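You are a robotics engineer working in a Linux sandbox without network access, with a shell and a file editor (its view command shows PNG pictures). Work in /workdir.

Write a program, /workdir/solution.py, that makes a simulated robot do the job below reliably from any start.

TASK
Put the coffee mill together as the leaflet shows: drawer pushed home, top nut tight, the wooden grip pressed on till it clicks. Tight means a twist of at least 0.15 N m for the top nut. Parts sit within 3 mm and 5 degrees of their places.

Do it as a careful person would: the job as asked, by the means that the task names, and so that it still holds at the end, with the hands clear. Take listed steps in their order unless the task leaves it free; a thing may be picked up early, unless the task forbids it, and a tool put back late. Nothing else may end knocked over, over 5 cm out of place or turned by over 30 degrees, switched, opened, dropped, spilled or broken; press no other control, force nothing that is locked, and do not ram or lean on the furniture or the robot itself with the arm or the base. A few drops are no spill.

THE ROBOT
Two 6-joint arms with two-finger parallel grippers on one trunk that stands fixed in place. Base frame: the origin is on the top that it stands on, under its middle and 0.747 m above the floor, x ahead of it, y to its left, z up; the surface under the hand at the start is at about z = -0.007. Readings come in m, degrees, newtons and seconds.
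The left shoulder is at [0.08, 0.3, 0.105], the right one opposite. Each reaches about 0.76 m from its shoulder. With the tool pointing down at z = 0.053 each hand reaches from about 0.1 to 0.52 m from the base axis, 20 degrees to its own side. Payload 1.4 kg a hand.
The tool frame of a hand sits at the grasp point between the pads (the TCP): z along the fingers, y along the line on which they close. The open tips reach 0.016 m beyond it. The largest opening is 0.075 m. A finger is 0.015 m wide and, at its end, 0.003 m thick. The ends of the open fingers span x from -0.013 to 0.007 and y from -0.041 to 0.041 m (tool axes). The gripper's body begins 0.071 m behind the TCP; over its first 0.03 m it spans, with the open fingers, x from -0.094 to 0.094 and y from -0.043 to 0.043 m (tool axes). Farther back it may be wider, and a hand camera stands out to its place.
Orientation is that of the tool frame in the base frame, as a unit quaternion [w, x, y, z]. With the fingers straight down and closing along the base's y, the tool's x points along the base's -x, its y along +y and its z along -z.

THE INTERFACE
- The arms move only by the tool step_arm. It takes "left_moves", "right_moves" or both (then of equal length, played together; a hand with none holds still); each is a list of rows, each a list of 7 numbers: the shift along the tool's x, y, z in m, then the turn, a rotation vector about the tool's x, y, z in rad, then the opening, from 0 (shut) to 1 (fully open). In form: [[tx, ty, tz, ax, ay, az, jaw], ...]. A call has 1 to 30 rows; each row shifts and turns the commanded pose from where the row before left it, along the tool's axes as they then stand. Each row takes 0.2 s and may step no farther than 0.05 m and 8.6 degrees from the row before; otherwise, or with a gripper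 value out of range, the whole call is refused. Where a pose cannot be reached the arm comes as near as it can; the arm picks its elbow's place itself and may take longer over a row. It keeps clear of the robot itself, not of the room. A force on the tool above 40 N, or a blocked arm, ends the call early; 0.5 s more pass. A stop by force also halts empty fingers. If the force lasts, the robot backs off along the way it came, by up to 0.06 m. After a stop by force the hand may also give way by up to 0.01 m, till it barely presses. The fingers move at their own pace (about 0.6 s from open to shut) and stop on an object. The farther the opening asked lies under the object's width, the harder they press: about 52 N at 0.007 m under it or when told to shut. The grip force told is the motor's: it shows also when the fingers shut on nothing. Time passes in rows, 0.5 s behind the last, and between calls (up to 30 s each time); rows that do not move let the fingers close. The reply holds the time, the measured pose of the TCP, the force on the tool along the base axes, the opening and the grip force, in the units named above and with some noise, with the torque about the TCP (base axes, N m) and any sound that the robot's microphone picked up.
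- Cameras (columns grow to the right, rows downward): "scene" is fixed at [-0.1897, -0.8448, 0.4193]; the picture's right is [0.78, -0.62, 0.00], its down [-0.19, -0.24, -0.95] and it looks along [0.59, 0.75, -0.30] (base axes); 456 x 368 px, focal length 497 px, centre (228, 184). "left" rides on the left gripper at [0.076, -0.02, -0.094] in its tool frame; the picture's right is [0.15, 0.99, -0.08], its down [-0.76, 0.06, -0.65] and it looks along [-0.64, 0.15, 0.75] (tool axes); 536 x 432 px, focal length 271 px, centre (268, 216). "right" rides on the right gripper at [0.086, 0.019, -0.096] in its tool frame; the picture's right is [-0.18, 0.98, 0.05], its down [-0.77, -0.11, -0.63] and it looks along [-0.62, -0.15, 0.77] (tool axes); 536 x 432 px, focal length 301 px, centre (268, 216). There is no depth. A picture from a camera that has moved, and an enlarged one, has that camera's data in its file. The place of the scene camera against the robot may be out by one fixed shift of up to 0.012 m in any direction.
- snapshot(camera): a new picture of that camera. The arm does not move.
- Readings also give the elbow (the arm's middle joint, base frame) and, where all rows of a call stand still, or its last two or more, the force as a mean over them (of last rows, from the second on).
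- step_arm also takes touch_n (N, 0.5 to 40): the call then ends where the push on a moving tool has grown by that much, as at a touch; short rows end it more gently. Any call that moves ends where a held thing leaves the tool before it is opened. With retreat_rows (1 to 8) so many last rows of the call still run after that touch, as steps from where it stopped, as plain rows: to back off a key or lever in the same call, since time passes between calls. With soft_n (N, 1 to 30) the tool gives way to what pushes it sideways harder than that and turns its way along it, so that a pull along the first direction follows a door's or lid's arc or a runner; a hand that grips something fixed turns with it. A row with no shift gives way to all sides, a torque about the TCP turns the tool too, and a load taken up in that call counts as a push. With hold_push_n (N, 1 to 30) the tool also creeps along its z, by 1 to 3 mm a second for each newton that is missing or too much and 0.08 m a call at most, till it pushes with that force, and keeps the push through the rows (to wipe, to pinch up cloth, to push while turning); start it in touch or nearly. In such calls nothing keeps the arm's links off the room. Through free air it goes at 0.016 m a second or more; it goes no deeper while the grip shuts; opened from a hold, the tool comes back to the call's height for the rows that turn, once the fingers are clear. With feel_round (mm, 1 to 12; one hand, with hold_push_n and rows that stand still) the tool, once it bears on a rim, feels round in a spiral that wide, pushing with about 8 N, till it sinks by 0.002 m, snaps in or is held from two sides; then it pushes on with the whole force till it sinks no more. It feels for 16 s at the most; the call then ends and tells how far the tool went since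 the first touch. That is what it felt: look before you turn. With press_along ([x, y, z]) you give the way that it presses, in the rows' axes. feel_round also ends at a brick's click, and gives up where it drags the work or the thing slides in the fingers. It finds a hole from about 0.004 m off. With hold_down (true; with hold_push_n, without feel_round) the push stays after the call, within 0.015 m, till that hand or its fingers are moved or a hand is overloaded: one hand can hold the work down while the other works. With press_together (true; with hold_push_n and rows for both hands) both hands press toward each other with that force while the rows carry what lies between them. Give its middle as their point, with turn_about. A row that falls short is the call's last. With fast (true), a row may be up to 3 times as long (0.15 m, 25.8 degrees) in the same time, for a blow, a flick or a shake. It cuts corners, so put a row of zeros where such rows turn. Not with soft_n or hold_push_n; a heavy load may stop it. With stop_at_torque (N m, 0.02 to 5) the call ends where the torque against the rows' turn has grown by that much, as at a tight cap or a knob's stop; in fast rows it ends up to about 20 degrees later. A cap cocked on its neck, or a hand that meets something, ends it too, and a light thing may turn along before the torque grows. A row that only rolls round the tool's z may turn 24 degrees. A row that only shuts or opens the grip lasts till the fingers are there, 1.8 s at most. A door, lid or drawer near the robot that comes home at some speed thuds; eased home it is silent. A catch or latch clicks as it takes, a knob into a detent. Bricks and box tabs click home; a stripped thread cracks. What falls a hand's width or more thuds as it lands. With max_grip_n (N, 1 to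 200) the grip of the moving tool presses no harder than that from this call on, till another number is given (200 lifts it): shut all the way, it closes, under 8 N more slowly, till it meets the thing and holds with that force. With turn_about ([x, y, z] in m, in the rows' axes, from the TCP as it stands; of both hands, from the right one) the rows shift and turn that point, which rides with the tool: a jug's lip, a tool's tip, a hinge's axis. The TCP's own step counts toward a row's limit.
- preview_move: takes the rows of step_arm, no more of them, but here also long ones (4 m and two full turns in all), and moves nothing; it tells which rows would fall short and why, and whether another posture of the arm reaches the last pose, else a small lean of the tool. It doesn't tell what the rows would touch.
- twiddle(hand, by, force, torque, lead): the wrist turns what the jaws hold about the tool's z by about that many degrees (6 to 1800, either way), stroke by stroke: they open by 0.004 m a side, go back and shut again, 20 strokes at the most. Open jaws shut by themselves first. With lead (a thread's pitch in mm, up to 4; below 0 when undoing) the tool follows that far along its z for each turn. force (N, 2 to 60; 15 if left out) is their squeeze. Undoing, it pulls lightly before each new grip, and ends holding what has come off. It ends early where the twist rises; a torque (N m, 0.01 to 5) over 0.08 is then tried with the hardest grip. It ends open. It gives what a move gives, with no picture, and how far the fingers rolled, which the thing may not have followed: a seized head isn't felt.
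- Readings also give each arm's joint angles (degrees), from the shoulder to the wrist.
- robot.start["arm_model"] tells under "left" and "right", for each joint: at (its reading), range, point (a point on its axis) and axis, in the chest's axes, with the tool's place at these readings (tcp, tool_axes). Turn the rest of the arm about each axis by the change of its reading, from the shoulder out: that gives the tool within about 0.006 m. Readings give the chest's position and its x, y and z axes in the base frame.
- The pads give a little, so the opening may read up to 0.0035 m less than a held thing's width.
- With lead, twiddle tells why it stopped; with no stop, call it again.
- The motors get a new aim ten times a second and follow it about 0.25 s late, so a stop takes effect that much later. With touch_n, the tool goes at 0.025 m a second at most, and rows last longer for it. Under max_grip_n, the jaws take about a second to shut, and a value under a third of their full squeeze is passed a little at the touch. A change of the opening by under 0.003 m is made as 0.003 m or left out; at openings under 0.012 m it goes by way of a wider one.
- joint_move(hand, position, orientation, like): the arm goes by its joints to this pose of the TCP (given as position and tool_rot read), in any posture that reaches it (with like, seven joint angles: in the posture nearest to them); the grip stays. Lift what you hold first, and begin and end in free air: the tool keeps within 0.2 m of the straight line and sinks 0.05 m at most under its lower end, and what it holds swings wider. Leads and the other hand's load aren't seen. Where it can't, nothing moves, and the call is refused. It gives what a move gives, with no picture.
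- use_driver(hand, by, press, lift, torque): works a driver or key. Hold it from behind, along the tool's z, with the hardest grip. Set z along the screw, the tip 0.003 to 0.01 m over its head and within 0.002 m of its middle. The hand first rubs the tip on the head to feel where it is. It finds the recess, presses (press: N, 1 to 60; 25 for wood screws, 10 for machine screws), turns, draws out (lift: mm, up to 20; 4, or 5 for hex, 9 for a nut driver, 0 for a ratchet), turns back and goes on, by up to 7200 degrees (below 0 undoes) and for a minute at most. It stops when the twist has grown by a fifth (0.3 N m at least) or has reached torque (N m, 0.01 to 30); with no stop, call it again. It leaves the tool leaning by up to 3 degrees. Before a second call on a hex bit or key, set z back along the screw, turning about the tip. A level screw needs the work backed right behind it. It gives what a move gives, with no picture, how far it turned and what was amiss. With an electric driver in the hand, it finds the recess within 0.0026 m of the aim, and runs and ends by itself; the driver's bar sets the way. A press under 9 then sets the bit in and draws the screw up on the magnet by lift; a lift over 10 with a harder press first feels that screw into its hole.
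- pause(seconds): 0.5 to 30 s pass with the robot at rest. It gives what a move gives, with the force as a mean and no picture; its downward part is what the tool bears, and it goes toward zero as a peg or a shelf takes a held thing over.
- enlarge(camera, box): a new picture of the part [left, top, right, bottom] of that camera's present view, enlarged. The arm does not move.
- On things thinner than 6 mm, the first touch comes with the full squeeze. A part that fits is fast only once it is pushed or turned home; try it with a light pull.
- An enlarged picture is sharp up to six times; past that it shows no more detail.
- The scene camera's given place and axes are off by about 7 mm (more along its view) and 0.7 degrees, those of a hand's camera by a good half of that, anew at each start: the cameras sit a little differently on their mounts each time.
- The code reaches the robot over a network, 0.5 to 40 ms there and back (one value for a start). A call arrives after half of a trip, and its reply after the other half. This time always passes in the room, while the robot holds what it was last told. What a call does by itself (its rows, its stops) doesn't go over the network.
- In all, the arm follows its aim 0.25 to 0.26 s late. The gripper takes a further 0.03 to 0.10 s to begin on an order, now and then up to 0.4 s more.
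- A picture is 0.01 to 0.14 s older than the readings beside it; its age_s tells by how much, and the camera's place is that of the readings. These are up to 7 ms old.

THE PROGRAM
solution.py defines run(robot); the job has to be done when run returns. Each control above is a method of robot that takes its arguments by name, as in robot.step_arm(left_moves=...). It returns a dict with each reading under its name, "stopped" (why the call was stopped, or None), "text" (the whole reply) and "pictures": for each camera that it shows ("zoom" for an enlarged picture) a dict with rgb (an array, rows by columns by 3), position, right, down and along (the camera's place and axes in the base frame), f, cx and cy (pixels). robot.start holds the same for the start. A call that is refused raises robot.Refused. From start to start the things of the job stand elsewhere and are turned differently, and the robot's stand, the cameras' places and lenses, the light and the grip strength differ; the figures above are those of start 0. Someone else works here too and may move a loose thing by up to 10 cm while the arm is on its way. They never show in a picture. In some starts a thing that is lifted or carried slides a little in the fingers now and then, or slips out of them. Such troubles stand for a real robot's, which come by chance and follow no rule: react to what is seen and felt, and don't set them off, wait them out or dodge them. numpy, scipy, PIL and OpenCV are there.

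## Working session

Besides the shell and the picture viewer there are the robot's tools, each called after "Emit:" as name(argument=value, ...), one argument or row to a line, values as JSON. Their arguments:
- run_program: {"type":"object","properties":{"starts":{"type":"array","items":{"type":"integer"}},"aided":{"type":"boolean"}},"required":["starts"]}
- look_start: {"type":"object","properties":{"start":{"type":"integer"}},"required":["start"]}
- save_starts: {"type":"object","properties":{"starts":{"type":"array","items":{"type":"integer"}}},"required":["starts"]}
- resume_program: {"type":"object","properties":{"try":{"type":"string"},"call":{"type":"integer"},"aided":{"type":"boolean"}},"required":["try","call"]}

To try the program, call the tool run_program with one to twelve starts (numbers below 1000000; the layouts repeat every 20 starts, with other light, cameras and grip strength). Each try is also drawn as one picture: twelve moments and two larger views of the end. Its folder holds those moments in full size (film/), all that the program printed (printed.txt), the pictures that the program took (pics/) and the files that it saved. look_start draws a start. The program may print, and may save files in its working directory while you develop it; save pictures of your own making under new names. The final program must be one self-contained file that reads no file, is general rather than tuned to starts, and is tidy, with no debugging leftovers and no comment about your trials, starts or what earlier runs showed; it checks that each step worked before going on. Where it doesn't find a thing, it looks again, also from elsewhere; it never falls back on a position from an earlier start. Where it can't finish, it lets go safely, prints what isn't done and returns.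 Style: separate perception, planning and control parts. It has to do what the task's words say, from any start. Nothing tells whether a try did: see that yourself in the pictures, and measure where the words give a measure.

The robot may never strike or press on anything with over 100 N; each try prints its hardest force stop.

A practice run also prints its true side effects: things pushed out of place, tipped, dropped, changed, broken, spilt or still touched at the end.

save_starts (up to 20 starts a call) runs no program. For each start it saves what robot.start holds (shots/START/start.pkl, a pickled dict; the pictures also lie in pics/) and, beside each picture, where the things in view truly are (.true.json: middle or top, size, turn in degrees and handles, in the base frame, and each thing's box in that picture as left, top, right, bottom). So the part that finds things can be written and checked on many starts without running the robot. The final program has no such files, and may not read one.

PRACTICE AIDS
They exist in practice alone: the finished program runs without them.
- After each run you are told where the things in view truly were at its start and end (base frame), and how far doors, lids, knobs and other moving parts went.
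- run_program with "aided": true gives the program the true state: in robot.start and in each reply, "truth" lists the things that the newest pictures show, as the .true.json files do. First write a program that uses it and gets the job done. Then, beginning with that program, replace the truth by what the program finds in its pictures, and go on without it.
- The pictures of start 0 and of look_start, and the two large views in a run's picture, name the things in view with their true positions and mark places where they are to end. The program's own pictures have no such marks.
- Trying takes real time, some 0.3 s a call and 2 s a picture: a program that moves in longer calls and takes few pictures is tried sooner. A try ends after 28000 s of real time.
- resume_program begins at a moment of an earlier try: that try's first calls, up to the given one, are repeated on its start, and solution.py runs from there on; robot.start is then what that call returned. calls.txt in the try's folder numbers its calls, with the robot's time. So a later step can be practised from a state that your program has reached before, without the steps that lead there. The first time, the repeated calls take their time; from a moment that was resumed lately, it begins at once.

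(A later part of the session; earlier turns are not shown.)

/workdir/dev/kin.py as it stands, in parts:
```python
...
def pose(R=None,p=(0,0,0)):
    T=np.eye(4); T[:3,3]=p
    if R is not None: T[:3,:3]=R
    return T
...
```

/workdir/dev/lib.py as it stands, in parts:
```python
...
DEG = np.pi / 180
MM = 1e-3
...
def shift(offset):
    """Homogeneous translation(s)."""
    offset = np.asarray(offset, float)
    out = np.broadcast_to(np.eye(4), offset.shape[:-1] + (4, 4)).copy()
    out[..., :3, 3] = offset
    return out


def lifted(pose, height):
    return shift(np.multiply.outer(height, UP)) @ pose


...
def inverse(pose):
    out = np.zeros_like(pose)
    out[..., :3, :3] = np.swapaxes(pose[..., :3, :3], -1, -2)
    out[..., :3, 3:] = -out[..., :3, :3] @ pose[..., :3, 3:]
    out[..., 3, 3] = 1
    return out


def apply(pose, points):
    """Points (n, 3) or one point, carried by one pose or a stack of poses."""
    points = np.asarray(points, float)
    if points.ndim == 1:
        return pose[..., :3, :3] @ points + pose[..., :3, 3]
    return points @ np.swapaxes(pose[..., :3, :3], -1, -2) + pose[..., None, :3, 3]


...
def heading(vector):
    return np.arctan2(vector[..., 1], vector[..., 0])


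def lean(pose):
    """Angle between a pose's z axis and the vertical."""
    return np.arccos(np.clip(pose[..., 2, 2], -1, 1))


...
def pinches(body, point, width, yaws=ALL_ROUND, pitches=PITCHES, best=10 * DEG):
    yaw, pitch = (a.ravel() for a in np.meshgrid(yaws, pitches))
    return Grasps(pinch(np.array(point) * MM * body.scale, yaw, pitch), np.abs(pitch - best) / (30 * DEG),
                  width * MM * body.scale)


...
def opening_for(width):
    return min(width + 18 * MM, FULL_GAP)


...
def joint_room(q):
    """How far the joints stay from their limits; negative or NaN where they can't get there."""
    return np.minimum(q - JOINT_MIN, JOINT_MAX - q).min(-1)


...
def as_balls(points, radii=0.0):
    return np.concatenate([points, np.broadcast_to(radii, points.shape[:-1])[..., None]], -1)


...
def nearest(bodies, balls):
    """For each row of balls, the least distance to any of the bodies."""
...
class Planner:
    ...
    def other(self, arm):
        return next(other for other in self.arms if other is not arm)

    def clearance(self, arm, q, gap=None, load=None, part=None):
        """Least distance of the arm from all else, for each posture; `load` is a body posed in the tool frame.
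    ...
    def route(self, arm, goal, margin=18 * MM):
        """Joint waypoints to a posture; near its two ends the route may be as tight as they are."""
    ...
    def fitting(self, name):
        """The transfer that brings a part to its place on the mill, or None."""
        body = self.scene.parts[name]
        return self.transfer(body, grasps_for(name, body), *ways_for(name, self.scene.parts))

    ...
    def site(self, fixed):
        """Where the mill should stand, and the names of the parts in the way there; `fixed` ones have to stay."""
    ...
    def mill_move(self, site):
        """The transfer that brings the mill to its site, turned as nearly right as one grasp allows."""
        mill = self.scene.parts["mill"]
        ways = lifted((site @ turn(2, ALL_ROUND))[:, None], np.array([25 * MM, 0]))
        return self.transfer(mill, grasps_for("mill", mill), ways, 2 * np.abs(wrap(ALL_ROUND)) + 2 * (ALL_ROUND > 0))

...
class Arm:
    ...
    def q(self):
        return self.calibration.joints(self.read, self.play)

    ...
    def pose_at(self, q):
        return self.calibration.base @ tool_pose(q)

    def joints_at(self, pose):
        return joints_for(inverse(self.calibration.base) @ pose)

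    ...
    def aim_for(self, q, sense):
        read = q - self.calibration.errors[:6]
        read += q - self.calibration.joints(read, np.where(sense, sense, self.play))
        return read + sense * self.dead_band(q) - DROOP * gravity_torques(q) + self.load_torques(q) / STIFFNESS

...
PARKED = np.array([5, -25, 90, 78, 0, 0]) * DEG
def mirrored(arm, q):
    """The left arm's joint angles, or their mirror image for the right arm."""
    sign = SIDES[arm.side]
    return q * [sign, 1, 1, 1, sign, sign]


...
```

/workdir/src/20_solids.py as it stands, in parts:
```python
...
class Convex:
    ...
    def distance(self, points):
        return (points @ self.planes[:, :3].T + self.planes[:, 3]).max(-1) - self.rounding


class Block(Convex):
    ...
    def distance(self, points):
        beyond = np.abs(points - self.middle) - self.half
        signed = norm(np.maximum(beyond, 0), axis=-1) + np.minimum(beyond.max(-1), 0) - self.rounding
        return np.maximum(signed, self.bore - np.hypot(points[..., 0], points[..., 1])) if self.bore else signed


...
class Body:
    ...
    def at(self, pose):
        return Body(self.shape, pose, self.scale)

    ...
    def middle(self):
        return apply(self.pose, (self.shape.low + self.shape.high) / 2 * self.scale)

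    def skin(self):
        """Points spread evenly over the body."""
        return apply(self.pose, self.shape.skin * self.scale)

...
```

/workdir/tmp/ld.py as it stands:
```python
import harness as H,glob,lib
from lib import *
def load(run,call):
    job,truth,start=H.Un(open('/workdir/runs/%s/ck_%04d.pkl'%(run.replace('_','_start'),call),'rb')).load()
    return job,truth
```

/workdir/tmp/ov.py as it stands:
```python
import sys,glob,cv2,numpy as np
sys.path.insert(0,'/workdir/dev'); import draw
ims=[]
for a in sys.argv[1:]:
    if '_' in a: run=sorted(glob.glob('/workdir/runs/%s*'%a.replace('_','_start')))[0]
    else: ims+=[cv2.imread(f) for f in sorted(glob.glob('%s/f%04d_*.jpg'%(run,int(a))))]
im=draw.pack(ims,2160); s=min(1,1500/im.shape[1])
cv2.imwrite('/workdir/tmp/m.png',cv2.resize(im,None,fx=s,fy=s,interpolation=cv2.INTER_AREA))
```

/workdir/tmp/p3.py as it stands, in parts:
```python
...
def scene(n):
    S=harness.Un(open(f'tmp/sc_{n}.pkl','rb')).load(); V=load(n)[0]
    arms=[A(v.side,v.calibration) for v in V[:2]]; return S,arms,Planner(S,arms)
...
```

```bash
cd /workdir && grep "take mill" runs/041_start111/log.txt; grep "take lid" runs/041_start110/log.txt; ls runs/041_start111/film runs/041_start110/film | tr '\n' ' '; ./py tmp/ov.py 041_111 79 84 90 94 041_110 310 313
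```

```text
74 103s take mill right 2.99 [  55.2   43.5   59.7   71.8   28.3 -101.6   33.3   17.6   94.    67.6  -30.7   93.8   33.3   18.5   98.6   62.1  -30.7   93.9]
307 401s take lid right 0.56 [ 36.6  24.1 102.5  24.8   2.5   6.2  57.3  14.3  66.1  70.3  -1.8  -0.7  57.6  10.   86.4  54.2  -1.7  -0.5]
runs/041_start110/film: 00_0s.png 01_29s.png 02_55s.png 03_118s.png 04_158s.png 05_196s.png 06_251s.png 07_314s.png 08_387s.png 09_503s.png 10_626s.png 11_756s.png  runs/041_start111/film: 00_0s.png 01_29s.png 02_55s.png 03_110s.png 04_142s.png 05_187s.png 06_255s.png 07_315s.png 08_405s.png 09_517s.png 10_648s.png 11_796s.png 
```

View /workdir/tmp/m.png

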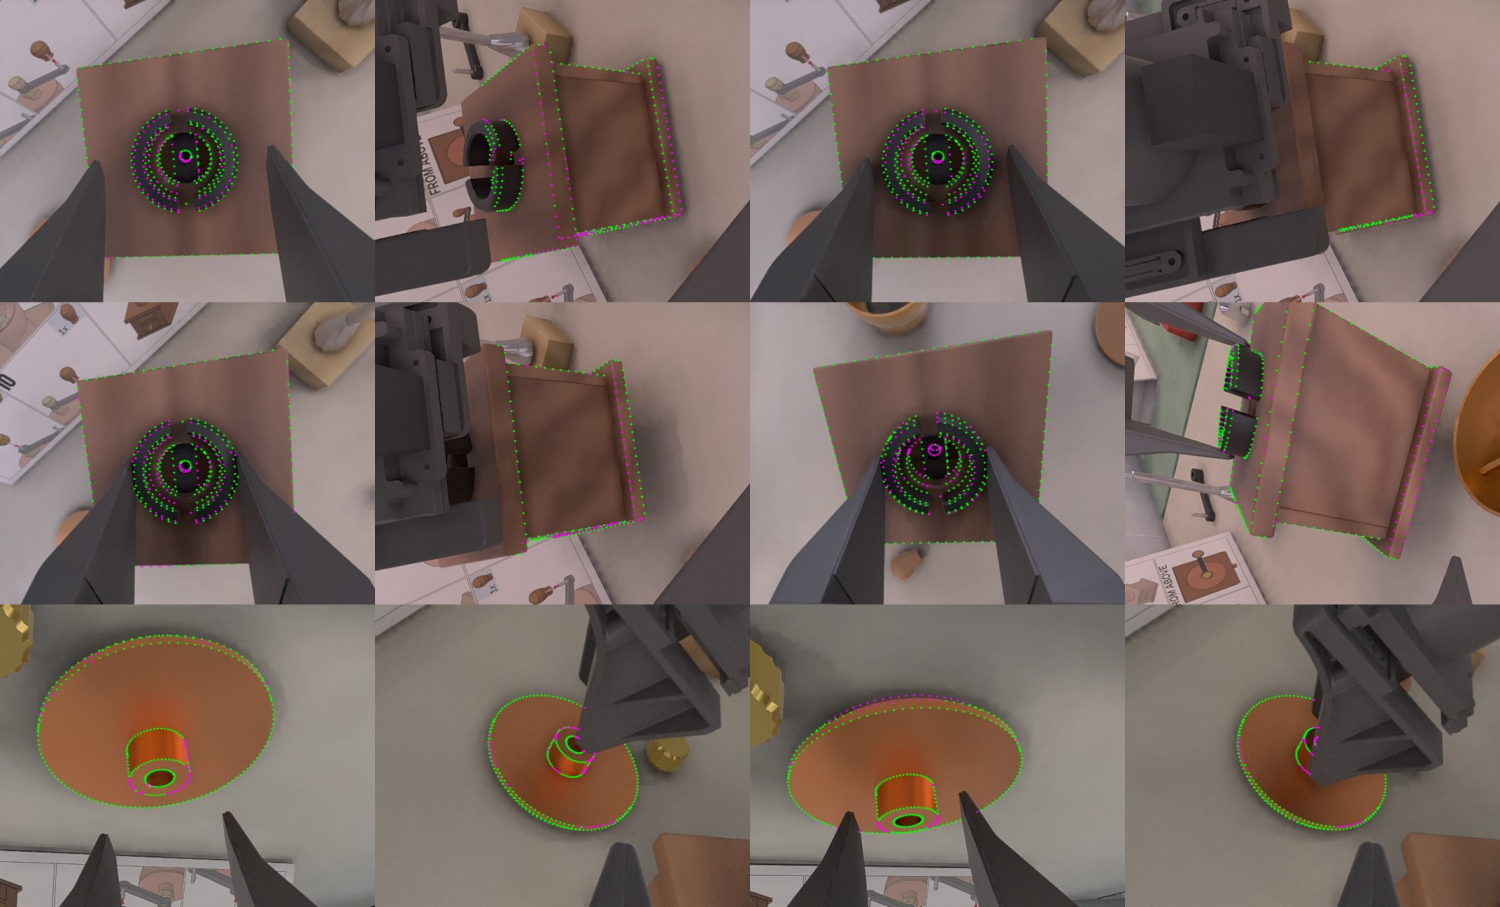

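```bash
cd /workdir && cat src/36_room.py; cat > tmp/a6.py <<'EOF'
import sys,glob; sys.path.insert(0,'tmp')
from ld import *
job,t=load('041_111',72); pl=job.planner; site,names=pl.site({'holder','shaft'}); tr=pl.mill_move(site); a=tr.arm; mill=job.parts['mill']
tool=mill.pose@tr.grasp; q=a.joints_at(lifted(tool,.03)); a.read=a.aim_for(q,np.zeros(6)); a.load=mill; a.hold=inverse(tr.grasp)
h=pl.other(a); h.read=mirrored(h,PARKED)
for k in range(3):
    r=pl.route(a,a.joints_at(tr.stations[0]@tr.grasp)); path=np.vstack([np.linspace(x,y,7) for x,y in itertools.pairwise([a.q,*r])])
    print(len(r),(lean(a.pose_at(path)@a.hold)/DEG).round(), (nearest([job.parts['shaft']],as_balls(apply(a.pose_at(path),mill.at(a.hold).skin())))/MM).round())
print(len(mill.skin()),{n:len(b.skin()) for n,b in job.parts.items()})
job,t=load('041_107',208); pl=job.planner; c=job.parts['collar']; print(c.pose[:3,3]/MM,getattr(pl.fitting('collar'),'cost',None)); c.pose=shift([.022,.047,0])@c.pose
a=job.arms[1]; print(job.scene.room.distance(c.middle()[None])/MM)
g=pinches(c,(0,0,2),28,pitches=np.arange(-55,56,5)*DEG); tools=c.pose@g.tools; q=a.joints_at(tools); ok=joint_room(q)>4*DEG
cl=pl.clearance(a,q[ok],opening_for(g.width),part=c); k=np.argsort(-cl)[:8]
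print(cl[k]/MM,180-lean(tools[ok][k])/DEG,heading(tools[ok][k][:,:3,0])/DEG,tools[ok][k][:,2,0])
EOF
./py tmp/a6.py; grep -n "skin" src/20_solids.py
```

```text
# ---------------------------------------------------------------------------
# Perception: everything but the mill's parts
# ---------------------------------------------------------------------------

def disc(radius):
    steps = np.arange(-int(radius), int(radius) + 1)
    return np.hypot(*np.meshgrid(steps, steps)) <= radius


def boards(points):
    """Points that fill each flat, upright thing on which many of the given points lie."""
    points = points[points[:, 2] > 0.05]
    labels = connected_components(cdist(points, points) < 0.06, directed=False)[1]
    filled = [np.zeros((0, 3))]
    for label in np.flatnonzero(np.bincount(labels) >= 25):
        group = points[labels == label]
        for tolerance in (30 * MM, 12 * MM, 6 * MM):
            middle = group.mean(0)
            normal = np.linalg.svd(group - middle, full_matrices=False)[2][2]
            off = np.abs((group - middle) @ normal)
            group = group[off <= max(tolerance, np.median(off))]
        if np.median(off) < 3 * MM and abs(normal[2]) < 0.8:
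            level = unit(np.cross(normal, UP))
            axes = np.array([level, np.cross(level, normal)])
            flat = (group - middle) @ axes.T
            area = np.array([flat.min(0) - [0.02, 0.08], flat.max(0) + 0.02])
            filled.append(middle + ground_cells(area, 4 * MM)[..., :2].reshape(-1, 2) @ axes)
    return np.vstack(filled)


class Room:
    """Where the table is bare, and how high things may stand elsewhere."""
    CELL = 5 * MM

    def __init__(self, views, points, parts):
        self.cells = ground_cells(WORK_AREA, self.CELL)
        strengths = []
        for view in views:
            mask, pixels = view.open_area(), view.project(self.cells)[0]
            for body in parts:
                view.blank(mask, body.skin(), 4)
            steep = norm(self.cells - view.pose[:3, 3], axis=-1) < 2.6 * view.pose[2, 3]
            strength = np.sqrt(sample(gradients(view), pixels)[..., ::2].sum(-1))
            strengths.append(np.where(steep & (sample(mask, pixels) == 255), strength, np.inf))
        rank = (0.35 * np.isfinite(strengths).sum(0, keepdims=True)).astype(int)
        self.busy = np.take_along_axis(np.sort(strengths, axis=0), rank, 0)[0] > 4
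        self.table = np.zeros_like(self.busy)
        points = points[np.min([body.distance(points) for body in parts], axis=0) > 20 * MM]
        self.points = np.vstack([points[(cdist(points, points) < 0.04).sum(1) > 3], boards(points)])
        self.admit(parts)

    def admit(self, parts):
        """Takes the ground under some parts for bare table, and works out the maps."""
        for body in parts:
            self.table |= self.footprint(body.skin())
        from_parts = ndimage.distance_transform_edt(~self.table) * self.CELL
        busy = self.busy & (from_parts > 14 * MM)
        solid = ndimage.binary_opening(ndimage.binary_closing(busy, disc(2.5)), disc(2.3))
        busy &= solid | (from_parts > 35 * MM)  # thin streaks beside a part are its shadow
        labels = ndimage.label(busy, np.ones((3, 3)))[0]
        busy &= np.bincount(labels.ravel())[labels] > 8
        labels = ndimage.label(~(busy | ndimage.binary_closing(busy, disc(2.5))) | self.table)[0]
        bare = np.isin(labels, labels[self.table])
        inside = ndimage.distance_transform_edt(~bare) * self.CELL
        self.heights = np.where(bare, 0, np.clip(1.4 * (inside - 15 * MM), 20 * MM, 0.25))
        rows, columns, _ = self.index(self.points).round().astype(int)
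        within = (rows >= 0) & (rows < bare.shape[0]) & (columns >= 0) & (columns < bare.shape[1])
        np.maximum.at(self.heights, (rows[within], columns[within]), self.points[within, 2])
        feet = [base[:3, 3] + [0, 0.1 * SIDES[side], 0] for side, base in ARM_BASES.items()]
        surely_table = self.footprint(np.vstack([self.cells[self.table], feet]))
        self.space = np.minimum(ndimage.distance_transform_edt(self.heights < 8 * MM),
                                16 - ndimage.distance_transform_edt(~surely_table) + ndimage.distance_transform_edt(surely_table)) * self.CELL
        free = np.arange(0, 0.45, self.CELL) >= self.heights[..., None] - 2 * MM
        self.field = (ndimage.distance_transform_edt(free) * self.CELL).astype(np.float32) - 2 * MM

    def index(self, points):
        return np.moveaxis((points - self.cells[0, 0]) / self.CELL, -1, 0)

    def footprint(self, points):
        hull = cv2.convexHull(self.index(points)[1::-1].T.round().astype(np.int32))
        return cv2.fillConvexPoly(np.zeros(self.busy.shape, np.uint8), hull, 1) > 0

    def distance(self, points):
        return ndimage.map_coordinates(self.field, self.index(points), order=1, mode="nearest")

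    def bare(self, spots):
        """How far the table is bare all round each spot."""
        return ndimage.map_coordinates(self.space, self.index(spots)[:2], order=1)
2 [ 0. 15. 28. 39. 48. 52. 53. 53. 46. 39. 30. 20. 10.  0.] [60. 60. 60. 60. 60. 60. 60. 60. 60. 60. 60. 60. 60. 60.]
2 [ 0. 12. 23. 31. 38. 41. 42. 42. 38. 33. 26. 18. 10.  0.] [60. 60. 60. 60. 60. 60. 60. 60. 60. 60. 60. 60. 60. 60.]
2 [ 0. 15. 27. 37. 43. 45. 43. 43. 38. 31. 24. 17.  8.  0.] [60. 60. 60. 60. 60. 60. 60. 60. 60. 60. 60. 60. 60. 60.]
60 {'mill': 60, 'hopper': 60, 'lid': 60, 'drawer': 60, 'crank': 60, 'collar': 60, 'holder': 60, 'shaft': 60, 'grip': 60, 'nut': 60, 'ring': 60}
[ 587.1 -238.1   -0. ] 1.7510089736692198
[23.5]
[ 2.8  0.7 -1.7 -2.  -4.2 -4.2 -4.2 -4.2] [35. 45. 40. 45. 50. 50. 50. 50.] [  74.6 -105.4   74.6 -120.4 -150.4 -105.4 -120.4 -165.4] [ 0.6 -0.7  0.6 -0.7 -0.8 -0.8 -0.8 -0.8]
139:        self.skin, apart = np.zeros((60, 3)), norm(surface, axis=1)
140:        for k in range(len(self.skin)):
141:            self.skin[k] = surface[apart.argmax()]
142:            apart = np.minimum(apart if k else np.inf, norm(surface - self.skin[k], axis=1))
164:    def skin(self):
166:        return apply(self.pose, self.shape.skin * self.scale)
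```

```bash
cd /workdir && sed -n 1,84p src/10_geometry.py | grep -A3 "^def " | grep -vE '^--|^$' | head -70; sed -n 125,191p src/20_solids.py
```

```text
def turn(axis, angle):
    """Homogeneous rotation(s) about the x (0), y (1) or z (2) axis."""
    angle = np.asarray(angle, float)
    out = np.zeros(angle.shape + (4, 4))
def shift(offset):
    """Homogeneous translation(s)."""
    offset = np.asarray(offset, float)
    out = np.broadcast_to(np.eye(4), offset.shape[:-1] + (4, 4)).copy()
def lifted(pose, height):
    return shift(np.multiply.outer(height, UP)) @ pose
def about(point, motion):
    """The same motion, but with its turn taken about a point."""
    return shift(point) @ motion @ shift(-point)
def inverse(pose):
    out = np.zeros_like(pose)
    out[..., :3, :3] = np.swapaxes(pose[..., :3, :3], -1, -2)
    out[..., :3, 3:] = -out[..., :3, :3] @ pose[..., :3, 3:]
def apply(pose, points):
    """Points (n, 3) or one point, carried by one pose or a stack of poses."""
    points = np.asarray(points, float)
    if points.ndim == 1:
def from_twist(twist):
    """Pose from a shift and a rotation vector."""
    out = shift(twist[:3])
    out[:3, :3] = cv2.Rodrigues(np.array(twist[3:6], float))[0]
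def to_twist(pose):
    return np.r_[pose[:3, 3], Rotation.from_matrix(pose[:3, :3]).as_rotvec()]
def pose_error(pose, goal, point):
    """The shift of a point that rides on a pose, and the turn, that bring the pose to a goal."""
    motion = goal @ inverse(pose)
    return np.r_[apply(motion, point) - point, to_twist(motion)[3:]]
def unit(vector):
    return vector / np.maximum(norm(vector, axis=-1, keepdims=True), 1e-12)
def wrap(angle, period=2 * np.pi):
    return (angle + period / 2) % period - period / 2
def heading(vector):
    return np.arctan2(vector[..., 1], vector[..., 0])
        self.solids = solids
        kept = []
        for solid in solids:
            edges = solid.edges
            probe = edges[:, :3] + unit(edges[:, 6:9] + edges[:, 9:12]) * (edges[:, 13:] + 0.3 * MM)
            exposed = np.ones(len(edges), bool)
            for other in solids:
                if other is not solid:
                    exposed &= other.distance(probe) > 0.27 * MM
            kept.append(edges[exposed])
        self.edges = np.vstack(kept)
        self.low = (self.edges[:, :3] - self.edges[:, 13:]).min(0)
        self.high = (self.edges[:, :3] + self.edges[:, 13:]).max(0)
        surface = self.edges[:, :3] + self.edges[:, 13:] * unit(self.edges[:, 6:9] + self.edges[:, 9:12])
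        self.skin, apart = np.zeros((60, 3)), norm(surface, axis=1)
        for k in range(len(self.skin)):
            self.skin[k] = surface[apart.argmax()]
            apart = np.minimum(apart if k else np.inf, norm(surface - self.skin[k], axis=1))

    def distance(self, points):
        return np.min([solid.distance(points) for solid in self.solids], axis=0)


@dataclass(eq=False)
class Body:
    """A shape at some pose and scale."""
    shape: Shape
    pose: np.ndarray
    scale: float = 1.0

    def at(self, pose):
        return Body(self.shape, pose, self.scale)

    def point(self, local_mm):
        return apply(self.pose, np.array(local_mm, float) * MM * self.scale)

    def middle(self):
        return apply(self.pose, (self.shape.low + self.shape.high) / 2 * self.scale)

    def skin(self):
        """Points spread evenly over the body."""
        return apply(self.pose, self.shape.skin * self.scale)

    def corners(self, growth=1.0):
        corners = self.point(np.array(list(itertools.product(*zip(self.shape.low, self.shape.high)))) / MM)
        return self.middle() + growth * (corners - self.middle())

    def distance(self, points):
        return self.shape.distance((points - self.pose[:3, 3]) @ self.pose[:3, :3] / self.scale) * self.scale

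    def hides(self, points, eye):
        """Which of the points this body hides from the eye."""
        start = apply(inverse(self.pose), points) / self.scale
        way = apply(inverse(self.pose), eye) / self.scale - start
        length, way = norm(way, axis=1), unit(way) + 1e-12
        low, high = (self.shape.low - start) / way, (self.shape.high - start) / way
        gone = np.maximum(np.minimum(low, high).max(1), 0)
        end = np.minimum(np.maximum(low, high).min(1), length)
        hidden, live = np.zeros(len(points), bool), np.flatnonzero(gone < end)
        for count in range(45):
            if not len(live):
                break
            free = self.shape.distance(start[live] + gone[live, None] * way[live])
            hidden[live] = free < 0
            gone[live] += np.maximum(free, (0.6 + 0.08 * count) * MM)
            live = live[(free >= 0) & (gone[live] < end[live])]
        return hidden
```

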